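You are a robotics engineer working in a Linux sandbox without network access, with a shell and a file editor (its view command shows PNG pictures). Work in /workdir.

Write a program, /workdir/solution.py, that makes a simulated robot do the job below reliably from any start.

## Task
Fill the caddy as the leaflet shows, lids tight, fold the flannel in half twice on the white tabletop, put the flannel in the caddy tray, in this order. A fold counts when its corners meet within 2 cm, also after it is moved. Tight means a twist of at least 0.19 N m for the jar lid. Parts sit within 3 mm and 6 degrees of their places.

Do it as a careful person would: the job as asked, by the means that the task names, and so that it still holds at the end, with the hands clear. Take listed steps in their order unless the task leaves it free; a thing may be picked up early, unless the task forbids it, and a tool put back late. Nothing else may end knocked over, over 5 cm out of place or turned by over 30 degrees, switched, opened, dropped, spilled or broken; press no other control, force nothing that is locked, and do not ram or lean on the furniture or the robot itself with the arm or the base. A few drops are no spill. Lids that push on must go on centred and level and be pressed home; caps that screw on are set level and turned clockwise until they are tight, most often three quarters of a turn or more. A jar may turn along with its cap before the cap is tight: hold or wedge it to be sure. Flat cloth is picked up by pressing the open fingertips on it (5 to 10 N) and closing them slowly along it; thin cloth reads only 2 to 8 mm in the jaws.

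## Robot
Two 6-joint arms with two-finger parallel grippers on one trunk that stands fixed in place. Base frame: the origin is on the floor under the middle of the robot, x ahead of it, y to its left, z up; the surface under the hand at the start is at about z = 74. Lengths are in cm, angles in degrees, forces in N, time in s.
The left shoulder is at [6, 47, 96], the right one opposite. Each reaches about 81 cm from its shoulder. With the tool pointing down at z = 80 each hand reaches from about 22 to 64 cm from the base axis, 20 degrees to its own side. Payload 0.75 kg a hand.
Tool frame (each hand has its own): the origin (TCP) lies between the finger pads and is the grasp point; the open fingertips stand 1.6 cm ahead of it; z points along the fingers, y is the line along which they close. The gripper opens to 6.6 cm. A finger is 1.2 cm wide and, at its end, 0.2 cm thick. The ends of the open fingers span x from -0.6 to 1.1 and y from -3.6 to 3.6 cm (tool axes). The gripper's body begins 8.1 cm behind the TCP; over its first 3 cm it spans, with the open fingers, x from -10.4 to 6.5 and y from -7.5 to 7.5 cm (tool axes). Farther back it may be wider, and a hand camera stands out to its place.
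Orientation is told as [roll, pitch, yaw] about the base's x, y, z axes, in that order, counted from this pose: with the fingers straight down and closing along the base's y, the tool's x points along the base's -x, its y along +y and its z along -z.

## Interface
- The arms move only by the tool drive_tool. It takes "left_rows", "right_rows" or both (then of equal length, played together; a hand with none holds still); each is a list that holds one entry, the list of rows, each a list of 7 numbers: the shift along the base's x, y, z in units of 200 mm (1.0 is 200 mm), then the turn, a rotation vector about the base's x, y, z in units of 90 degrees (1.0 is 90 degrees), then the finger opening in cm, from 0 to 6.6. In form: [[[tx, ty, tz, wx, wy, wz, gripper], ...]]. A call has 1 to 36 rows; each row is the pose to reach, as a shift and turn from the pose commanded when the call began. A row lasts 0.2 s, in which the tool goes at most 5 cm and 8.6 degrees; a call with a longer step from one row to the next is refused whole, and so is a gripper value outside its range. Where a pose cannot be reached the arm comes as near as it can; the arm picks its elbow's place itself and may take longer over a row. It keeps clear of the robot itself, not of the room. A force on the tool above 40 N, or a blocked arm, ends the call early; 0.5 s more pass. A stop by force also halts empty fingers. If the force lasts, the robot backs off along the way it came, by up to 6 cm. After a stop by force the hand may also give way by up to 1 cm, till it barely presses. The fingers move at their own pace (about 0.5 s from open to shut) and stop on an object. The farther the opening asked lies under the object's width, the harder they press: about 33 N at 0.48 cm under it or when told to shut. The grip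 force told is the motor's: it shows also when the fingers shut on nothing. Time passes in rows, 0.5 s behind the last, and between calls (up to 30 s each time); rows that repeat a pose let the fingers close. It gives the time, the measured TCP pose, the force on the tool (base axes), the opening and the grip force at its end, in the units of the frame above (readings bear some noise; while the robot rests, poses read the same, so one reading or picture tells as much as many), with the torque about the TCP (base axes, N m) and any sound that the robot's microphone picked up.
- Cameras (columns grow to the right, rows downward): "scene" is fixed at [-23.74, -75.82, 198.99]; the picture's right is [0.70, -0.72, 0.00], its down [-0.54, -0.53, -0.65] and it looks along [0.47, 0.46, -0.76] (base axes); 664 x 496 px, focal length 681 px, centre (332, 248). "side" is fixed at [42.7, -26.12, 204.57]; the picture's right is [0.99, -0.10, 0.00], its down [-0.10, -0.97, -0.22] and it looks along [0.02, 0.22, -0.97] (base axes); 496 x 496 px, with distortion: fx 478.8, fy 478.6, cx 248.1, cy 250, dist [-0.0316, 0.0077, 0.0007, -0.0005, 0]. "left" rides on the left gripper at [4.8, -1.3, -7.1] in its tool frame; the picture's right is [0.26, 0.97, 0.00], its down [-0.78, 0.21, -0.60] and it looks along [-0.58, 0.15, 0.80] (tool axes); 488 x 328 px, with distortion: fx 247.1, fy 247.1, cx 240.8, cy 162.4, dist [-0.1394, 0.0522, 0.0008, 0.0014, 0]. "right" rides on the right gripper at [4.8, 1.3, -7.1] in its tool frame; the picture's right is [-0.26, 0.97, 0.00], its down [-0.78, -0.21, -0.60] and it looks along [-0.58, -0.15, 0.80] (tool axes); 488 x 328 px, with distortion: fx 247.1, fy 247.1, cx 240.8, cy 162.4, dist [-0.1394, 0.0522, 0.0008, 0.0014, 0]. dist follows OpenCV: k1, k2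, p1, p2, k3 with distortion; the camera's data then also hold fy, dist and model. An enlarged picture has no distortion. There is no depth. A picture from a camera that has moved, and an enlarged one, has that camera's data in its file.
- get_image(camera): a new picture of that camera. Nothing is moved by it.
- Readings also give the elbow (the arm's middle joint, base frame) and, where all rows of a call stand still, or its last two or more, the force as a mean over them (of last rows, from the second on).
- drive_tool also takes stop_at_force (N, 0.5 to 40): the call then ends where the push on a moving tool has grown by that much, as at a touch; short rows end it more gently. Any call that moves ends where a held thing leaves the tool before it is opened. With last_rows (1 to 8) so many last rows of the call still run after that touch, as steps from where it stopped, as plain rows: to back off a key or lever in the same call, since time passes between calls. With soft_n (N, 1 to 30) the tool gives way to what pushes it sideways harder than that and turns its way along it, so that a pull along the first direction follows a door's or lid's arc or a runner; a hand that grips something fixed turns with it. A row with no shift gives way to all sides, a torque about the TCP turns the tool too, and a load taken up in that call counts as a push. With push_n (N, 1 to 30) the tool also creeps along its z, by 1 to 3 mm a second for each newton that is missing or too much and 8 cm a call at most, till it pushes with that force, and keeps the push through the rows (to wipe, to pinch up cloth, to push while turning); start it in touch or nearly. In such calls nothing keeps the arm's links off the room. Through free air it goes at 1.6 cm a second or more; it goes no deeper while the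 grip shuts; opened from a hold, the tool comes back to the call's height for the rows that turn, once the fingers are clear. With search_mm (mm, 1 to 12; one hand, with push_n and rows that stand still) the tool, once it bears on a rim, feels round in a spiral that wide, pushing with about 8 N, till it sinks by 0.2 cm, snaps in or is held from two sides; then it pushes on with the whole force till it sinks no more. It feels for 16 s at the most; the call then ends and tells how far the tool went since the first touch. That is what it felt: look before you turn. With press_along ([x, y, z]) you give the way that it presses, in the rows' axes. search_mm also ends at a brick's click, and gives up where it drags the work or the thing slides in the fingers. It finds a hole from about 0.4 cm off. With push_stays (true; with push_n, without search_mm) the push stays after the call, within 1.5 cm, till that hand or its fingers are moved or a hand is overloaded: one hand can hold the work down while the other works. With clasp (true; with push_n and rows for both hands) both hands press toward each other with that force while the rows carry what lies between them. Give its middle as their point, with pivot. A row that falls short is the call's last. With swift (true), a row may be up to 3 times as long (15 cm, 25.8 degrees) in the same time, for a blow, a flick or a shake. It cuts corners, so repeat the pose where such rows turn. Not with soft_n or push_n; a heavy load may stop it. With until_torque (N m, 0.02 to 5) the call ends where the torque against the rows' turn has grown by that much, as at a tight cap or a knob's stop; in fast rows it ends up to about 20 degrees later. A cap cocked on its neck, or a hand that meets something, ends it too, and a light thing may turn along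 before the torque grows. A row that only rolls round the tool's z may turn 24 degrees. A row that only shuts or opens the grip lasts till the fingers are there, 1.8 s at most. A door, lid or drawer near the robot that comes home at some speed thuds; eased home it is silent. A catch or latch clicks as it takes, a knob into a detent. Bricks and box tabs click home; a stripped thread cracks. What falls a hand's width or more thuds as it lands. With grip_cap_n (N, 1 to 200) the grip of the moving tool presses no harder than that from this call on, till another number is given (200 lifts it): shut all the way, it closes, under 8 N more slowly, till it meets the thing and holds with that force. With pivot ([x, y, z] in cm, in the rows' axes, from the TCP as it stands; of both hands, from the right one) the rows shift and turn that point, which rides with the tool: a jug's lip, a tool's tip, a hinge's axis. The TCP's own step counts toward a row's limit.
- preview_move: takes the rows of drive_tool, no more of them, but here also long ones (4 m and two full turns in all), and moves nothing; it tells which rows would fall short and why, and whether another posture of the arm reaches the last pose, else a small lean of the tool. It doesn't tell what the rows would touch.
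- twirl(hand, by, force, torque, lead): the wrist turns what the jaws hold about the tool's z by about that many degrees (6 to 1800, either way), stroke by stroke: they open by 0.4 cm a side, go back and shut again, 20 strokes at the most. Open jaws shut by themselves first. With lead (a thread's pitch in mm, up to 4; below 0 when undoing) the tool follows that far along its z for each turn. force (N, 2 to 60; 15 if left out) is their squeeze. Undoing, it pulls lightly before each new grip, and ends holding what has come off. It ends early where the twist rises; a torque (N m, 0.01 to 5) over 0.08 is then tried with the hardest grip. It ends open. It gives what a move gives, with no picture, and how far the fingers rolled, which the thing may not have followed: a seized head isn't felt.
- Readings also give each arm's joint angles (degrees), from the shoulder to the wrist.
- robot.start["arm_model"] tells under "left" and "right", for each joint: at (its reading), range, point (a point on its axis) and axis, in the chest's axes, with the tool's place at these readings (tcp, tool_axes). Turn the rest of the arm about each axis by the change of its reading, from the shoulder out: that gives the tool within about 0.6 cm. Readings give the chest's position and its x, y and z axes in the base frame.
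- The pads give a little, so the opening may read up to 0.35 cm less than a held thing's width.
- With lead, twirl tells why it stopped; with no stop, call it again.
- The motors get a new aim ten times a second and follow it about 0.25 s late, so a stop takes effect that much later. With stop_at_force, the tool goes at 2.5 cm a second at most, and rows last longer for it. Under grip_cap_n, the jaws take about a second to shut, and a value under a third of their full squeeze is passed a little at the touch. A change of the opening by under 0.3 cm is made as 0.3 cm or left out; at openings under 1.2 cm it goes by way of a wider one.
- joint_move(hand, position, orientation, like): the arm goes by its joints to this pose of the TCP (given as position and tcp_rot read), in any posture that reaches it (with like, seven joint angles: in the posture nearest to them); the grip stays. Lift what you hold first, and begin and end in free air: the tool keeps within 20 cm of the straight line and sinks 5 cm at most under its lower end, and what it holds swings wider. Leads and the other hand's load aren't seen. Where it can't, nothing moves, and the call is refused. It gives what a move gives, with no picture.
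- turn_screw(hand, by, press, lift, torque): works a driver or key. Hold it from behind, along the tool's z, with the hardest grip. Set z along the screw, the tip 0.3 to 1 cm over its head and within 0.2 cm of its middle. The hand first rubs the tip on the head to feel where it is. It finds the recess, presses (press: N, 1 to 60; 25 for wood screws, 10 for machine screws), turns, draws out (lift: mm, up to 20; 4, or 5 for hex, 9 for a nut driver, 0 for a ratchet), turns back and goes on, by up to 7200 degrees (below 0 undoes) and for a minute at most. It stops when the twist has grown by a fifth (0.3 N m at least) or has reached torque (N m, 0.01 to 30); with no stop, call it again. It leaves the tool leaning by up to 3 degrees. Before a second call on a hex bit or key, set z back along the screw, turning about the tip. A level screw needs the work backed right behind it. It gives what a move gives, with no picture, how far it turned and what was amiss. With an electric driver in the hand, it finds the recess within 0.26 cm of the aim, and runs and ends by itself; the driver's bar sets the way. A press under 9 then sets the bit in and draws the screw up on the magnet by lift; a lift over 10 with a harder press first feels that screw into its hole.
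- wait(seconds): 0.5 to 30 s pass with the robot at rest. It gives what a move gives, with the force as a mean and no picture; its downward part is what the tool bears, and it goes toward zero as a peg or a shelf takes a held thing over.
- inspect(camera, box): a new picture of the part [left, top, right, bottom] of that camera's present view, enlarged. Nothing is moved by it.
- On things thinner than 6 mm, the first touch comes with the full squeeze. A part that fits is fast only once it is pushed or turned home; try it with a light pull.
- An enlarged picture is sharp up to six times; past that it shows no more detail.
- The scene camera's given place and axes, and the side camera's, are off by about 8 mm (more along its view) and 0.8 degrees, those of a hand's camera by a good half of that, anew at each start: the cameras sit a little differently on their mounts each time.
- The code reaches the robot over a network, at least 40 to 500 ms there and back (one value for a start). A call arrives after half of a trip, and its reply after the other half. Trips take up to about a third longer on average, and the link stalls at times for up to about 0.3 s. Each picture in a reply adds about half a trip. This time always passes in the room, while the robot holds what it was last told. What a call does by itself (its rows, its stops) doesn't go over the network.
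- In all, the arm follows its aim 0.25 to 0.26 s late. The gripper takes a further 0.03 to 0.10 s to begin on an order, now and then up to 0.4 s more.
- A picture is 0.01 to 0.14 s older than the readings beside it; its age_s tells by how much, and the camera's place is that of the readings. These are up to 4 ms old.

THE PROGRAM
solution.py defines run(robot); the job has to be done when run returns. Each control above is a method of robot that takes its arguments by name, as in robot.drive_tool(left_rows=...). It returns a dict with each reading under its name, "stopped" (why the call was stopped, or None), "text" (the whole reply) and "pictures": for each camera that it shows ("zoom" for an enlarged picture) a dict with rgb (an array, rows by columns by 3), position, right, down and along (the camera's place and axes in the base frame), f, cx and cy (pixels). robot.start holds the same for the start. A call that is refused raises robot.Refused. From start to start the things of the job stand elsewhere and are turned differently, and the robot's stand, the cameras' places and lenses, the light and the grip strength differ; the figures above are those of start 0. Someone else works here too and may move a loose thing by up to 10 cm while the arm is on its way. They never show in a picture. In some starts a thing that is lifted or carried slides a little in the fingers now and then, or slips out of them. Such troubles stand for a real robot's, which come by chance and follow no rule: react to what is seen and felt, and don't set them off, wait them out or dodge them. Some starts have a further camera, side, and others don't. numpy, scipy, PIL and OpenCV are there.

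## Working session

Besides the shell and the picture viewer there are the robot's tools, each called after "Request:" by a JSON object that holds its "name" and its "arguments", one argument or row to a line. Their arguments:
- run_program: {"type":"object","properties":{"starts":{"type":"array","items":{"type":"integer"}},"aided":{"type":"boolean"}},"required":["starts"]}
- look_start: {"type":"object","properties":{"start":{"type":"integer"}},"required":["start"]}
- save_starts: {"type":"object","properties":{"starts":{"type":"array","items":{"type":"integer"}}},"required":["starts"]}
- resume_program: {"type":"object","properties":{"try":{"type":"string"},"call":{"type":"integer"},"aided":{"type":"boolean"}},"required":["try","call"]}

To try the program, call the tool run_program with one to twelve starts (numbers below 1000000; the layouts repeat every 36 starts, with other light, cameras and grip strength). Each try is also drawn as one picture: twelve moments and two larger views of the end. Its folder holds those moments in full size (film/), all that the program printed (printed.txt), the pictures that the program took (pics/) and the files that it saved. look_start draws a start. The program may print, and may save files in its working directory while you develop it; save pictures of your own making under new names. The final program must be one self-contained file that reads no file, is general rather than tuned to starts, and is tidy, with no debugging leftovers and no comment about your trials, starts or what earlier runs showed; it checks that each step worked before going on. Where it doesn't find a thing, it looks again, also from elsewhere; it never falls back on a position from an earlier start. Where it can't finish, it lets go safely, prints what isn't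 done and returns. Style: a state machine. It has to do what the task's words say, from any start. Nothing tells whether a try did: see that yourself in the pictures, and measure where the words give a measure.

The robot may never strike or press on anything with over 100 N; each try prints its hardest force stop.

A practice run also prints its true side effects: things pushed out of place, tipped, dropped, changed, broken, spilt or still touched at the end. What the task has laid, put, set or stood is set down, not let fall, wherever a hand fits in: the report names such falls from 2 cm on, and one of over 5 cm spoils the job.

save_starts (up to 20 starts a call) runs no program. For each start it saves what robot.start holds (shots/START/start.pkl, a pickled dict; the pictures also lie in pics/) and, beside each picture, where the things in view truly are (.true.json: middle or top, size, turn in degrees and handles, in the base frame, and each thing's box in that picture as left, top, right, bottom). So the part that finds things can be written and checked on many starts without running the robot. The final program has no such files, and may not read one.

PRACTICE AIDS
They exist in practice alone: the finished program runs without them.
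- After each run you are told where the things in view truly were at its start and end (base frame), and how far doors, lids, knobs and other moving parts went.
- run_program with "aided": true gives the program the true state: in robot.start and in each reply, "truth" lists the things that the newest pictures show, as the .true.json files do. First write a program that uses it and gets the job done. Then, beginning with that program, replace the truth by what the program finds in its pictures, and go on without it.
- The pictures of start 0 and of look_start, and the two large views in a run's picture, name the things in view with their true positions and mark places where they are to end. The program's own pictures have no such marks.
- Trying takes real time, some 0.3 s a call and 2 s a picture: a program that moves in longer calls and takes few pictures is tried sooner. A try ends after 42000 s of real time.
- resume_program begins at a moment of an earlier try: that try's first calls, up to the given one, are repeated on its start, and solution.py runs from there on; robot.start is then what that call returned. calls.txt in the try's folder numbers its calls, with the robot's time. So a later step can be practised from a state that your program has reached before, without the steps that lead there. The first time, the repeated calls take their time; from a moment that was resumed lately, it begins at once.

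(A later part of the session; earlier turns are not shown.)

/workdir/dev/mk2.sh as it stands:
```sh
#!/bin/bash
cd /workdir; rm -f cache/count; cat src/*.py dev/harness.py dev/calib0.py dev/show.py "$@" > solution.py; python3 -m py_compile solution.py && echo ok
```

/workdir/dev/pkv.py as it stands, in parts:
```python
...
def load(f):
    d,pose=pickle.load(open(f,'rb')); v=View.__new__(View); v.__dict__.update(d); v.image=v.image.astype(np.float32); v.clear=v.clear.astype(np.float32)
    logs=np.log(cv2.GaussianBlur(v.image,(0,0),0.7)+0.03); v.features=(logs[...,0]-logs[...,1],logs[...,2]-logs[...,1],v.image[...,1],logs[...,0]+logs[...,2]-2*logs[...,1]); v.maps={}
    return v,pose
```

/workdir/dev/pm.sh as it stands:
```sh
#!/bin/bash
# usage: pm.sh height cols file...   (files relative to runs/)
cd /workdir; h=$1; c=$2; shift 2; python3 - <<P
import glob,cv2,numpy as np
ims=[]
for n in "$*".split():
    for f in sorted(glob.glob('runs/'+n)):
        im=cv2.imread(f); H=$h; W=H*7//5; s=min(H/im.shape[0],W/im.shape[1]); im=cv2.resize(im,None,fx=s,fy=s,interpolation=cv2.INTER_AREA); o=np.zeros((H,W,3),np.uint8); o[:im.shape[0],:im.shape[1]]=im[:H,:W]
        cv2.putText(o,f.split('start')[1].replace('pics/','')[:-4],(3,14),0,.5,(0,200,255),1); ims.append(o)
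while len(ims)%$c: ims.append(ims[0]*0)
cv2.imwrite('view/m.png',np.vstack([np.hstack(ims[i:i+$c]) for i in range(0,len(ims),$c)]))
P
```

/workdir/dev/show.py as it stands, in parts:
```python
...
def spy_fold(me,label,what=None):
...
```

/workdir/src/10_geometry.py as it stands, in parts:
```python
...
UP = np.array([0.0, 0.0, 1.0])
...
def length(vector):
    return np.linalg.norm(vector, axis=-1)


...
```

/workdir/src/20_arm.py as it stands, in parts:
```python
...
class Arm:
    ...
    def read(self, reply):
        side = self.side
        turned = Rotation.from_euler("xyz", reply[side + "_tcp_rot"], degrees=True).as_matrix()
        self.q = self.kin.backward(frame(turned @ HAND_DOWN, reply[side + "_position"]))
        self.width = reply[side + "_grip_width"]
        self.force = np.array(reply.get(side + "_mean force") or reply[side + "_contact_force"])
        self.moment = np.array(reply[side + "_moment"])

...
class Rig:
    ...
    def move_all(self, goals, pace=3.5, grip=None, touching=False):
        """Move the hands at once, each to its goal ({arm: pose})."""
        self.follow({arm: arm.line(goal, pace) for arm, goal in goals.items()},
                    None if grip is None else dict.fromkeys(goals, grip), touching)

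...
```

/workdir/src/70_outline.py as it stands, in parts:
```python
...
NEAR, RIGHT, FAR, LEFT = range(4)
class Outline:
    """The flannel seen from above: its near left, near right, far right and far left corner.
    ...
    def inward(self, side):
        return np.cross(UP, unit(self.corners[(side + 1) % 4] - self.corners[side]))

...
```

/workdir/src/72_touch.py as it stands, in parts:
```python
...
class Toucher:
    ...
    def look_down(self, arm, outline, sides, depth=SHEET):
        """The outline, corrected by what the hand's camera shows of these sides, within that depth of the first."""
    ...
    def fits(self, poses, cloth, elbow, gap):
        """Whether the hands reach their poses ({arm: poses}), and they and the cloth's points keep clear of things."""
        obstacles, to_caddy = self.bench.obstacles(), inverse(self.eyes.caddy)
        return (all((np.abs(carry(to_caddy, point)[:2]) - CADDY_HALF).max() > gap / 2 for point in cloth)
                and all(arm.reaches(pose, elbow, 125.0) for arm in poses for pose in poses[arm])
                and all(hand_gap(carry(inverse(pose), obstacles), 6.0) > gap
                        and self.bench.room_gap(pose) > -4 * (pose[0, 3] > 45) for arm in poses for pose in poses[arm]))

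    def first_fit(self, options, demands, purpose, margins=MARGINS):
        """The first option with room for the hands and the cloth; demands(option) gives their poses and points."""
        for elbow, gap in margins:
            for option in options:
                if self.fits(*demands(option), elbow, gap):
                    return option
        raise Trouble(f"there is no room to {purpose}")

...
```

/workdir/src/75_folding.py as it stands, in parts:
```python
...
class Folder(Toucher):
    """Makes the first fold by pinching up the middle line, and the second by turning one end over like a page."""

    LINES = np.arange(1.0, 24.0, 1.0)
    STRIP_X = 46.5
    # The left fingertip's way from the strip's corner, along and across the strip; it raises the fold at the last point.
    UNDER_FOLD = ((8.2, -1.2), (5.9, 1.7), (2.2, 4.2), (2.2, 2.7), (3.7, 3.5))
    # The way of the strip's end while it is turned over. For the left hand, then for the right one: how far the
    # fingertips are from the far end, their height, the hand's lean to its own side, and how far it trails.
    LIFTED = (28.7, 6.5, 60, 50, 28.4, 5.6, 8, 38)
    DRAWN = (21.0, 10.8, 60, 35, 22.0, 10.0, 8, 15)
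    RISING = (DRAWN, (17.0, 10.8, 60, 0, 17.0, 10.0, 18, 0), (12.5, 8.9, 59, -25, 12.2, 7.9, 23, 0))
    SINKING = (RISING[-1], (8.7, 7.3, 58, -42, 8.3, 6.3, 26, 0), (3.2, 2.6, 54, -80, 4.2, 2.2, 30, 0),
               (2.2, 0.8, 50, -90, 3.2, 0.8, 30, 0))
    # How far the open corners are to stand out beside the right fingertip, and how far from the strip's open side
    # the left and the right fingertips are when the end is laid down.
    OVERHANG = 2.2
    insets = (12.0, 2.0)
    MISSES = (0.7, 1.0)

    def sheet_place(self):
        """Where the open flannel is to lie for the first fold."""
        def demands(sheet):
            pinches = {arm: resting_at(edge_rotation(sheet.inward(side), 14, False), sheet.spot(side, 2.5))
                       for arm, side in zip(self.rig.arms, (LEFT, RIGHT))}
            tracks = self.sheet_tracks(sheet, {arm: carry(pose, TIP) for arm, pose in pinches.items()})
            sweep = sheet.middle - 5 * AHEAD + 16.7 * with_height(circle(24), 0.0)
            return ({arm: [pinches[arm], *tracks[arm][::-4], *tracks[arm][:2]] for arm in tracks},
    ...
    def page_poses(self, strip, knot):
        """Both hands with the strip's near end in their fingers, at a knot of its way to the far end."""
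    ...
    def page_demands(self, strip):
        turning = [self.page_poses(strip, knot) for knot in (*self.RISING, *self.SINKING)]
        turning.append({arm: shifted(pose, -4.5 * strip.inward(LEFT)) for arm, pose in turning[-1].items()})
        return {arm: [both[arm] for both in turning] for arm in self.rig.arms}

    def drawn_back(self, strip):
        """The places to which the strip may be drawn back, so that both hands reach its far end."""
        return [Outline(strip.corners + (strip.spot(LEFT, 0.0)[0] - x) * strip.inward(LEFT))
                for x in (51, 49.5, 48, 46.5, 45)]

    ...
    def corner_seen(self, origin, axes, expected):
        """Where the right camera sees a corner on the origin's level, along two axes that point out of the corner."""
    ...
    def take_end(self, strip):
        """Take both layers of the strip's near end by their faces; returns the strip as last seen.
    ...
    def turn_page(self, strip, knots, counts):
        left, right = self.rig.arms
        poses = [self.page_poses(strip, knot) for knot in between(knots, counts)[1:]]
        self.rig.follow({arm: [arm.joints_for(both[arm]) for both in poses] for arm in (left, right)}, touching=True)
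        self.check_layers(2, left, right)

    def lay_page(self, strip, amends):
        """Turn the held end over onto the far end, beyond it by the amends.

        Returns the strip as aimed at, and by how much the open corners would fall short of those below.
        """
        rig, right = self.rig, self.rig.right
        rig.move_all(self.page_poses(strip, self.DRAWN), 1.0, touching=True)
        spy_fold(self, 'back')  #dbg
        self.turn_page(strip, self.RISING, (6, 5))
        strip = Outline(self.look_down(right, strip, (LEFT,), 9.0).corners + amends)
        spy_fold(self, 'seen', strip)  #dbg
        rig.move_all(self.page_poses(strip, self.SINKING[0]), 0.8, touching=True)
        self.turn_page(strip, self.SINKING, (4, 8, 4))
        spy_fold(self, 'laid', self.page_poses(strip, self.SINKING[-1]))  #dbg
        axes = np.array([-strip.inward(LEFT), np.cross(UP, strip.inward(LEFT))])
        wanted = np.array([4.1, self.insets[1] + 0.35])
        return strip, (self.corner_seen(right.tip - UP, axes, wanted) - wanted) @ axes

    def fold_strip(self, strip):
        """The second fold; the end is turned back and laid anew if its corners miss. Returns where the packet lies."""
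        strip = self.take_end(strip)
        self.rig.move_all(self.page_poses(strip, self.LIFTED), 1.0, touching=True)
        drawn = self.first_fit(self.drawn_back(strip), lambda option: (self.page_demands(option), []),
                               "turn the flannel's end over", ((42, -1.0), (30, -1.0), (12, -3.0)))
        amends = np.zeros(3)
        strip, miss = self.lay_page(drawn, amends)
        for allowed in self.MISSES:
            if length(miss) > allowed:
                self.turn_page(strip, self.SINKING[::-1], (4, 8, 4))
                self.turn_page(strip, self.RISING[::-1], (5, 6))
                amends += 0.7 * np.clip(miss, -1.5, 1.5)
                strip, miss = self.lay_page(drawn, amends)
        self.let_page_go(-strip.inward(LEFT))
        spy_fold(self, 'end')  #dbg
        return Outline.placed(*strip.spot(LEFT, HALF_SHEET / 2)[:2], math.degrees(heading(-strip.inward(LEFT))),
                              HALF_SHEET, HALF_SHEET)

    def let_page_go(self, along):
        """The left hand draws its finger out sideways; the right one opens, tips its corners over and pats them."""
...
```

View /workdir/view/m.png

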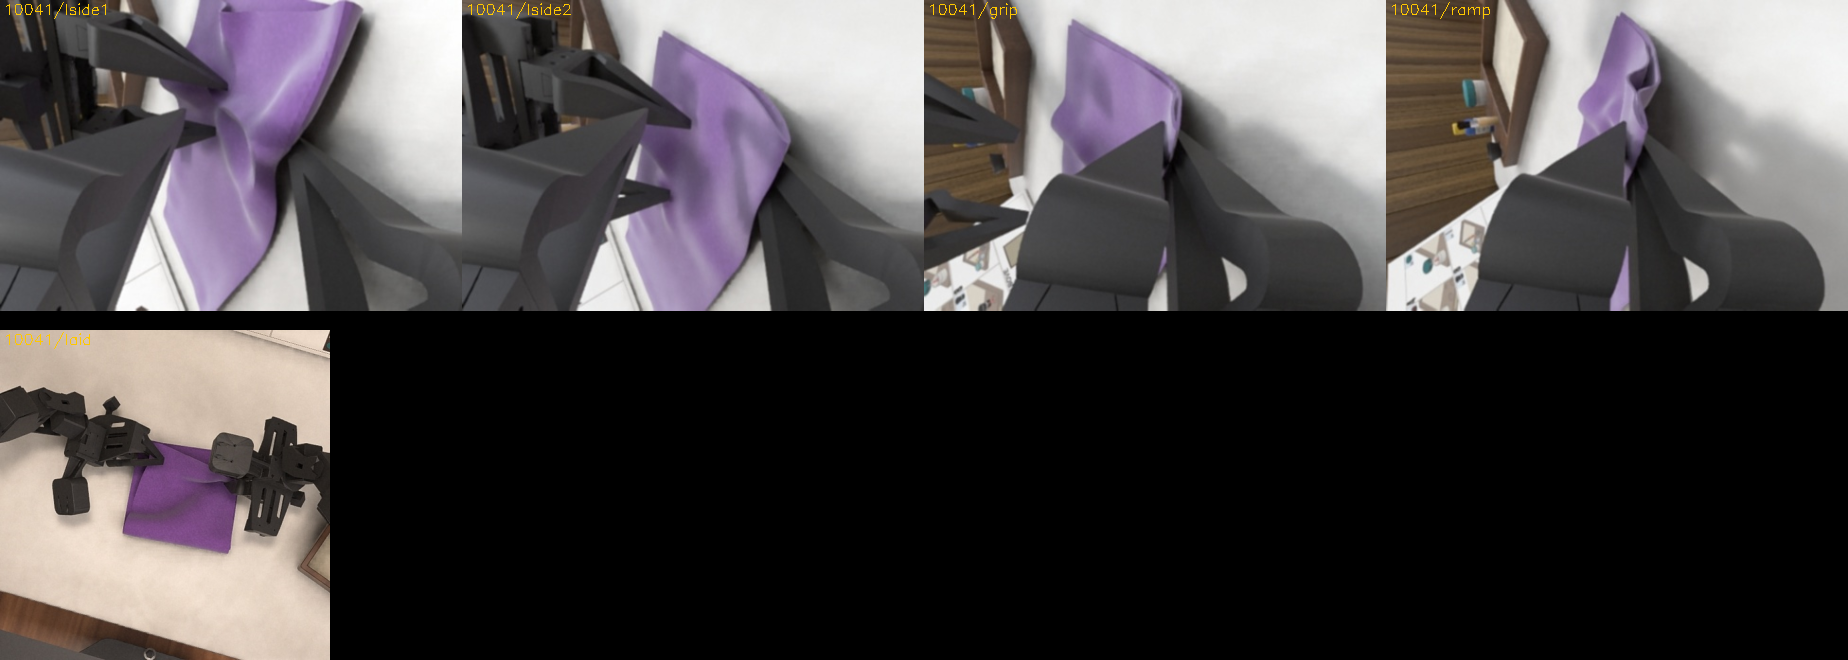

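```bash
cd /workdir && python3 - <<'P'
f='src/75_folding.py'; s=open(f).read()
s=s.replace("((8.2, -1.2), (5.9, 1.7),","((7.8, -1.2), (6.8, 1.7),")
a=s.index("    def lay_page"); b=s.index("        self.let_page_go(-strip")
s=s[:a]+'''    def lay_page(self, strip, amends):
        """Lower the turned end onto the far end, beyond it by the amends.

        Returns the strip as aimed at, and by how much the open corners would fall short of those below.
        """
        rig, right = self.rig, self.rig.right
        strip = Outline(self.look_down(right, strip, (LEFT,), 9.0).corners + amends)
        spy_fold(self, 'seen', strip)  #dbg
        rig.move_all(self.page_poses(strip, self.SINKING[0]), 0.8, touching=True)
        self.turn_page(strip, self.SINKING, (4, 8, 4))
        spy_fold(self, 'laid', self.page_poses(strip, self.SINKING[-1]))  #dbg
        axes = np.array([-strip.inward(LEFT), np.cross(UP, strip.inward(LEFT))])
        wanted = np.array([4.1, self.insets[1] + 0.35])
        return strip, (self.corner_seen(right.tip - UP, axes, wanted) - wanted) * (1.0, 0.6) @ axes

    def fold_strip(self, strip):
        """The second fold; the end is raised and laid anew if its corners miss. Returns where the packet should lie."""
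        strip = self.take_end(strip)
        self.rig.move_all(self.page_poses(strip, self.LIFTED), 1.0, touching=True)
        strip = self.first_fit(self.drawn_back(strip), lambda option: (self.page_demands(option), []),
                               "turn the flannel's end over", ((42, -1.0), (30, -1.0), (12, -3.0)))
        self.rig.move_all(self.page_poses(strip, self.DRAWN), 1.0, touching=True)
        spy_fold(self, 'back')  #dbg
        self.turn_page(strip, self.RISING, (6, 5))
        strip, miss = self.lay_page(strip, 0.0)
        if length(miss) > self.MISS and self.fits(self.page_demands(Outline(strip.corners + miss)), [], 20, -3.0):
            self.turn_page(strip, self.SINKING[::-1], (4, 8, 4))
            strip, _ = self.lay_page(strip, 0.8 * np.clip(miss, -1.5, 1.5))
'''+s[b:]
s=s.replace("""    MISSES = (0.7, 1.0)
""","""    MISS = 1.0
""")
open(f,'w').write(s)
P
echo "[dict(MISS=0.0), {}]" > cache/var
dev/mk2.sh dev/rs.py dev/exp93.py
```

```text
ok
```

Request:
{"name": "resume_program", "arguments": {
  "try": "162_start10041",
  "call": 578,
  "aided": true
}}

```text
start 10041: the program ran to its end; ended at 1143 s after 99 calls; force stops 0; side effects: none; picture: runs/171_start10041/film.png
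truly, at the start (base frame, cm): caddy middle [46.9, -31.1, 75.5], turned 70.0 degrees; soaking jar middle [32.6, 27.9, 76.8], turned -9.0 degrees; ring sieve middle [32.9, 40.0, 76.3], turned 20.0 degrees; silver wash bottle middle [48.6, 54.3, 78.5], turned 135.0 degrees; eye loupe middle [44.2, 34.2, 76.2], turned -122.0 degrees; ring brush middle [26.3, 32.2, 78.5], turned -59.0 degrees; jar lid middle [54.0, 41.6, 74.7], turned 42.0 degrees; bottle cap middle [50.0, 23.3, 75.0], turned -127.0 degrees; flannel middle [47.0, 6.3, 74.2], its own corners [[30.8, 19.1, 74.1], [33.6, -9.3, 74.3], [63.2, -6.6, 74.1], [60.5, 21.9, 74.1]], 97% lying open; white tabletop top [56.2, 7.5, 74.0], turned -90.0 degrees; caddy tray top [42.6, -29.5, 74.8], turned 70.0 degrees
truly, at the end (base frame, cm): caddy middle [46.9, -31.1, 75.5], turned 70.0 degrees; soaking jar middle [54.1, -40.4, 77.6], turned -129.0 degrees; silver wash bottle middle [58.5, -34.4, 79.3], turned 34.0 degrees; eye loupe middle [60.7, -28.2, 77.0], turned 38.0 degrees; ring brush middle [54.8, -29.7, 79.3], turned -165.0 degrees; jar lid middle [54.1, -40.4, 80.0], turned -19.0 degrees; bottle cap middle [58.5, -34.4, 83.4], turned 164.0 degrees; flannel middle [43.1, -29.8, 75.2], its own corners [[34.0, -33.6, 74.9], [33.5, -31.5, 75.6], [34.1, -33.4, 75.2], [33.8, -33.8, 75.1]], 27% lying open; white tabletop top [56.2, 7.5, 74.0], turned -90.0 degrees; caddy tray top [42.6, -29.5, 74.8], turned 70.0 degrees
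done
```

```bash
cd /workdir; tail -n +4 runs/171*/debug.txt | grep -v "^SLID right\|caddy_view"; dev/pm.sh 330 4 171_*/{lside1,lside2,end,tray}.jpg
```

```text
DOWN left [0.88 0.81 0.44 0.  ] [0.47 0.32 0.19 0.75]

F2SLID left [-5.7  4.1  4.2] [ 0.1  -0.04 -0.07]
SLID left [ 7.1 -4.5 -8.2] [-0.08  0.1  -0.22]
SLID left [ 4.5 -4.9 -7.1] [-0.02  0.15 -0.24]
SCOOP left -0.16 0.25
 | grip 0.25 Q -0.1 0.5 | ramp 0.25 Q -0.1 2.8SLID right [ 2.1 10.  -7.9] [ 0.03 -0.2  -0.12]
CORNER [2.74 3.3 ]
CORNER [2.72 2.2 ]
 | slid moved [[0.0, 0.0], [0.0, 0.0], [0.0, 0.0], [0.0, 0.0]]SCOOP right -0.2 0.25
 | clamp 0.25 Q-tip -2.2 -1.9 2.3 d -0.1 -0.1 0.4INSETS 11.54 1.4
 | back E 51.0 -5.0DOWN right [0.   0.   0.31 1.  ] [1.91 1.44 0.52 1.22]
 | seen err -0.2 -0.1 yaw 4 | laid Q-tip 0.3 -2.1 2.3 Emoved 0.5 0.9 missL -0.6 -0.6 0.2 missR -0.7 0.8 0.4CORNER [4.39 1.41]
DOWN right [0.   0.   0.38 1.  ] [0.2  0.   1.94 0.89]
 | seen err 0.0 0.0 yaw 8 | laid Q-tip 0.4 -2.1 2.3 Emoved 0.6 0.8 missL -0.5 -0.6 0.1 missR -0.8 0.8 0.4CORNER [4.33 1.88]
 | L Q-E -4.5 -1.4 3.2 Em 1.1 0.5 Rm 0.5 -0.3 -0.1 | R Q-E -1.2 -0.6 0.5 Em 1.1 0.5 Rm 4.8 0.1 1.5 | end SPREAD 2.42 Q-E -1.2 -0.6 0.5 Emoved 1.1 0.5
SEEN 66 2 [44.3  1.3 11.9] [15.2 14.7 15.3 15. ] [1.  0.9 0.8 1. ] true spread 2.42 x [-1.4  0.1  0.6  0.7] y [-0.5  0.2 -0.1  0.5]
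DOWN right [0.69 0.   0.88 0.62] [0.47 0.52 0.46 0.88]
 | slid moved [[0.0, 0.0], [0.0, 0.0], [0.0, 0.0], [0.0, 0.0]]SCOOP right -0.21 0.43
 | scoop 0.43 pushed -1.4 0.1 0.5 0.6 | hang 10.1 true 7.6 9.3 10.2 10.3unmoved 1.0 52 [-0.73  0.42 -0.31]
TRAY [1. 0.] (-1, 0, 0)
UNCURL -30.0
 | tray SPREAD 2.37 along 5.0 6.6 7.1 6.8 side 7.8 6.6 6.8 6.6 z 1.6
SEEN 99 2 [  43.2  -29.5 -117.3] [14.3 15.1 15.8 14.4] [1.  0.9 0.9 0.9] true spread 2.37 x [-1.2  0.2  0.7  0.4] y [-1.   0.4  0.3  0.4]
```

View /workdir/view/m.png

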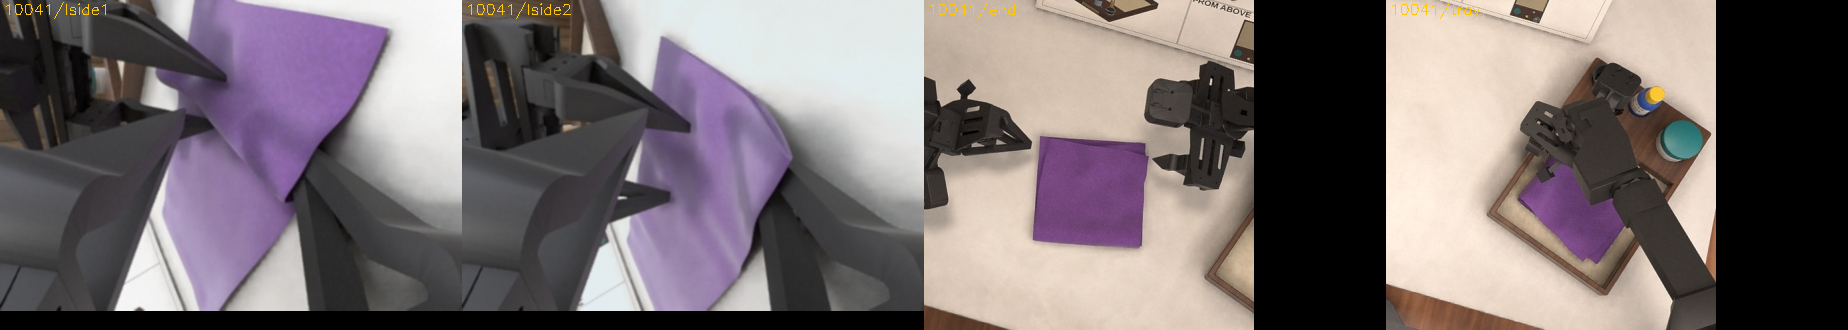

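```bash
cd /workdir && sed -n '52,67p' runs/171*/calls.txt | cut -c1-100; python3 - <<'P'
import pickle,numpy as np
np.set_printoptions(precision=2,suppress=True,linewidth=200)
f=open('runs/171_start10041/log.pkl','rb')
try:
  while True:
    k,name,kw,e=pickle.load(f)
    T=[x for x in e.get('truth',[]) if x['name']=='flannel']
    if T and 28<k<66 and name!='drive_tool': C=np.array(T[0]['own_corners']); print(k,name,kw.get('camera'),(C-C[0]).ravel()[3:])
except EOFError: pass
P
ls runs/171*/pics | tr '\n' ' '
```

```text
52 100.4 s get_image
53 106.9 s drive_tool
54 107.0 s inspect
55 108.1 s drive_tool
56 109.5 s drive_tool
57 110.8 s drive_tool
58 112.7 s drive_tool
59 114.0 s drive_tool
60 115.2 s drive_tool
61 115.3 s get_image
62 121.9 s drive_tool
63 122.0 s get_image
64 123.3 s drive_tool
65 125.1 s drive_tool
66 126.3 s drive_tool
67 128.9 s drive_tool
31 get_image left [-29.6   2.4   0.  -29.7   2.3   0.2  -0.1  -0.6   0.1]
36 get_image right [-28.4   1.4   1.6 -28.7   1.2   1.9  -0.1  -0.6   0.1]
38 get_image right [-28.4   1.4   1.8 -28.7   1.3   2.2  -0.1  -0.6   0.1]
39 get_image right [-28.4   1.4   1.8 -28.7   1.3   2.2  -0.1  -0.6   0.1]
41 get_image right [-28.2   1.6   2.6 -28.3   1.5   3.   -0.1  -0.6   0.1]
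44 inspect side [-23.4  -1.3  12.9 -23.1  -1.6  13.2  -0.1  -0.6   0.1]
46 get_image right [-12.9  -2.1  10.3 -12.6  -2.2  10.5  -0.1  -0.7   0.1]
49 inspect side [-4.7 -1.7  3.2 -4.4 -1.2  3.5 -0.2 -0.6  0.1]
50 get_image right [-4.7 -1.7  3.2 -4.4 -1.2  3.5 -0.2 -0.6  0.1]
52 get_image right [-13.3  -2.3  10.4 -13.2  -2.4  10.7   0.   -0.5   0.1]
55 inspect side [-4.6 -1.7  3.2 -4.3 -1.2  3.6 -0.1 -0.6  0. ]
56 get_image right [-4.5 -1.7  3.2 -4.3 -1.2  3.6  0.  -0.6  0. ]
58 get_image right [-4.6 -1.8  3.1 -4.4 -1.7  3.4  0.  -0.6  0. ]
60 get_image right [-1.8 -1.4  0.8 -0.5 -0.4  0.3  0.  -0.6  0.1]
62 inspect side [-1.8 -1.4  0.8 -0.5 -0.4  0.3  0.  -0.6  0.1]
633_left.json 633_left.png 634_scene.json 634_scene.png 636_left.json 636_left.png 638_left.json 638_left.png 640_left.json 640_left.png 652_zoom.json 652_zoom.png 653_left.json 653_left.png 657_zoom.json 657_zoom.png 658_left.json 658_left.png 662_left.json 662_left.png 665_left.json 665_left.png 670_right.json 670_right.png 672_right.json 672_right.png 673_right.json 673_right.png 675_right.json 675_right.png 678_zoom.json 678_zoom.png 680_right.json 680_right.png 683_zoom.json 683_zoom.png 684_right.json 684_right.png 686_right.json 686_right.png 689_zoom.json 689_zoom.png 690_right.json 690_right.png 692_right.json 692_right.png 695_right.json 695_right.png 697_zoom.json 697_zoom.png 701_left.json 701_left.png 703_right.json 703_right.png 705_right.json 705_right.png 716_right.json 716_right.png 720_right.json 720_right.png 723_zoom.json 723_zoom.png 725_right.json 725_right.png 731_zoom.json 731_zoom.png 733_right.json 733_right.png 735_right.json 735_right.png 
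```

```bash
cd /workdir && dev/pm.sh 400 3 171_*/pics/{675,690,692,695}_right.png 171_*/pics/701_left.png 171_*/laid.jpg
```

```text
(no output)
```

View /workdir/view/m.png

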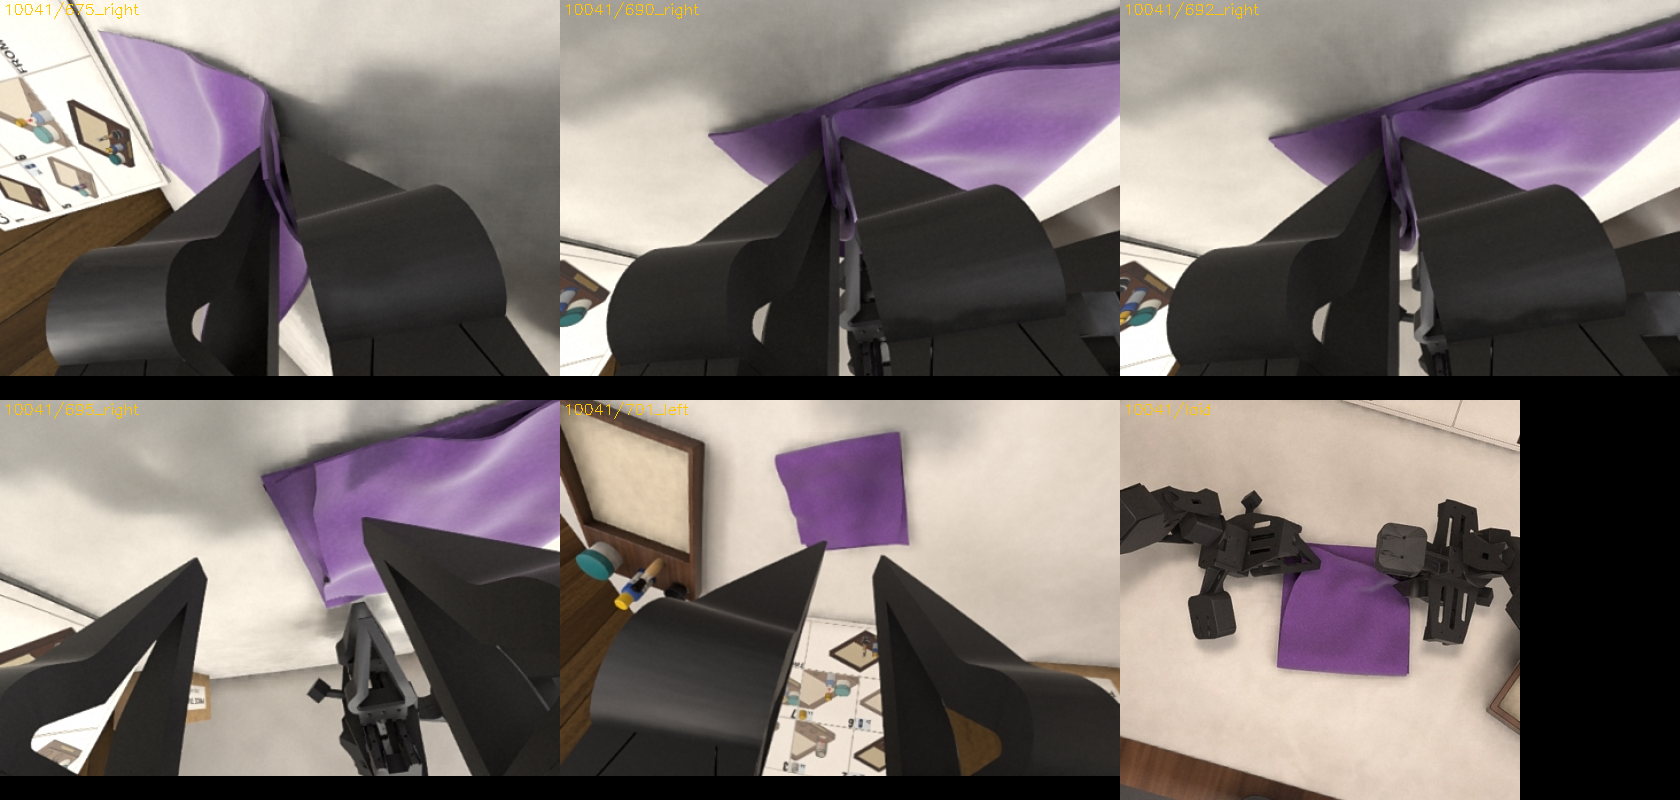

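```bash
cd /workdir && python3 - <<'P'
f='src/75_folding.py'; s=open(f).read()
s=s.replace("""(8.7, 7.3, 58, -42, 8.3, 6.3, 26, 0), (3.2, 2.6, 54, -80, 4.2, 2.2, 30, 0),
               (2.2, 0.8, 50, -90, 3.2, 0.8, 30, 0))""","""(8.6, 7.3, 58, -42, 8.1, 6.3, 26, 0), (3.1, 2.6, 54, -80, 3.8, 2.2, 30, 0),
               (2.1, 0.8, 50, -90, 2.9, 0.8, 30, 0))""")
s=s.replace("wanted = np.array([4.1,","wanted = np.array([4.0,")
open(f,'w').write(s)
P
grep -n "SINKING = " -A2 src/75_folding.py; cat dev/exp88.py; dev/mk2.sh dev/exp88.py
```

```text
25:    SINKING = (RISING[-1], (8.6, 7.3, 58, -42, 8.1, 6.3, 26, 0), (3.1, 2.6, 54, -80, 3.8, 2.2, 30, 0),
26-               (2.1, 0.8, 50, -90, 2.9, 0.8, 30, 0))
27-    # How far the open corners are to stand out beside the right fingertip, and how far from the strip's open side
def main(robot):
    robot=Logged(robot); job=Job(robot); job.run()
    key='/workdir/cache/c2_'+'_'.join(str(v) for v in robot.start['left_position']+robot.start['right_position'])
    job.scout.park(job.rig.right); job.eyes.look('scene'); tell(robot,job.eyes,*NAME.values())
_cal=Job.calibrate
def _calibrate(self):
    nxt=_cal(self); robot=self.robot
    _pk.dump((self.eyes.errors,self.eyes.caddy),open('/workdir/cache/c2_'+'_'.join(str(v) for v in robot.start['left_position']+robot.start['right_position']),'wb'))
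    return nxt
_calibrate.__name__='calibrate'; Job.calibrate=_calibrate
ok
```

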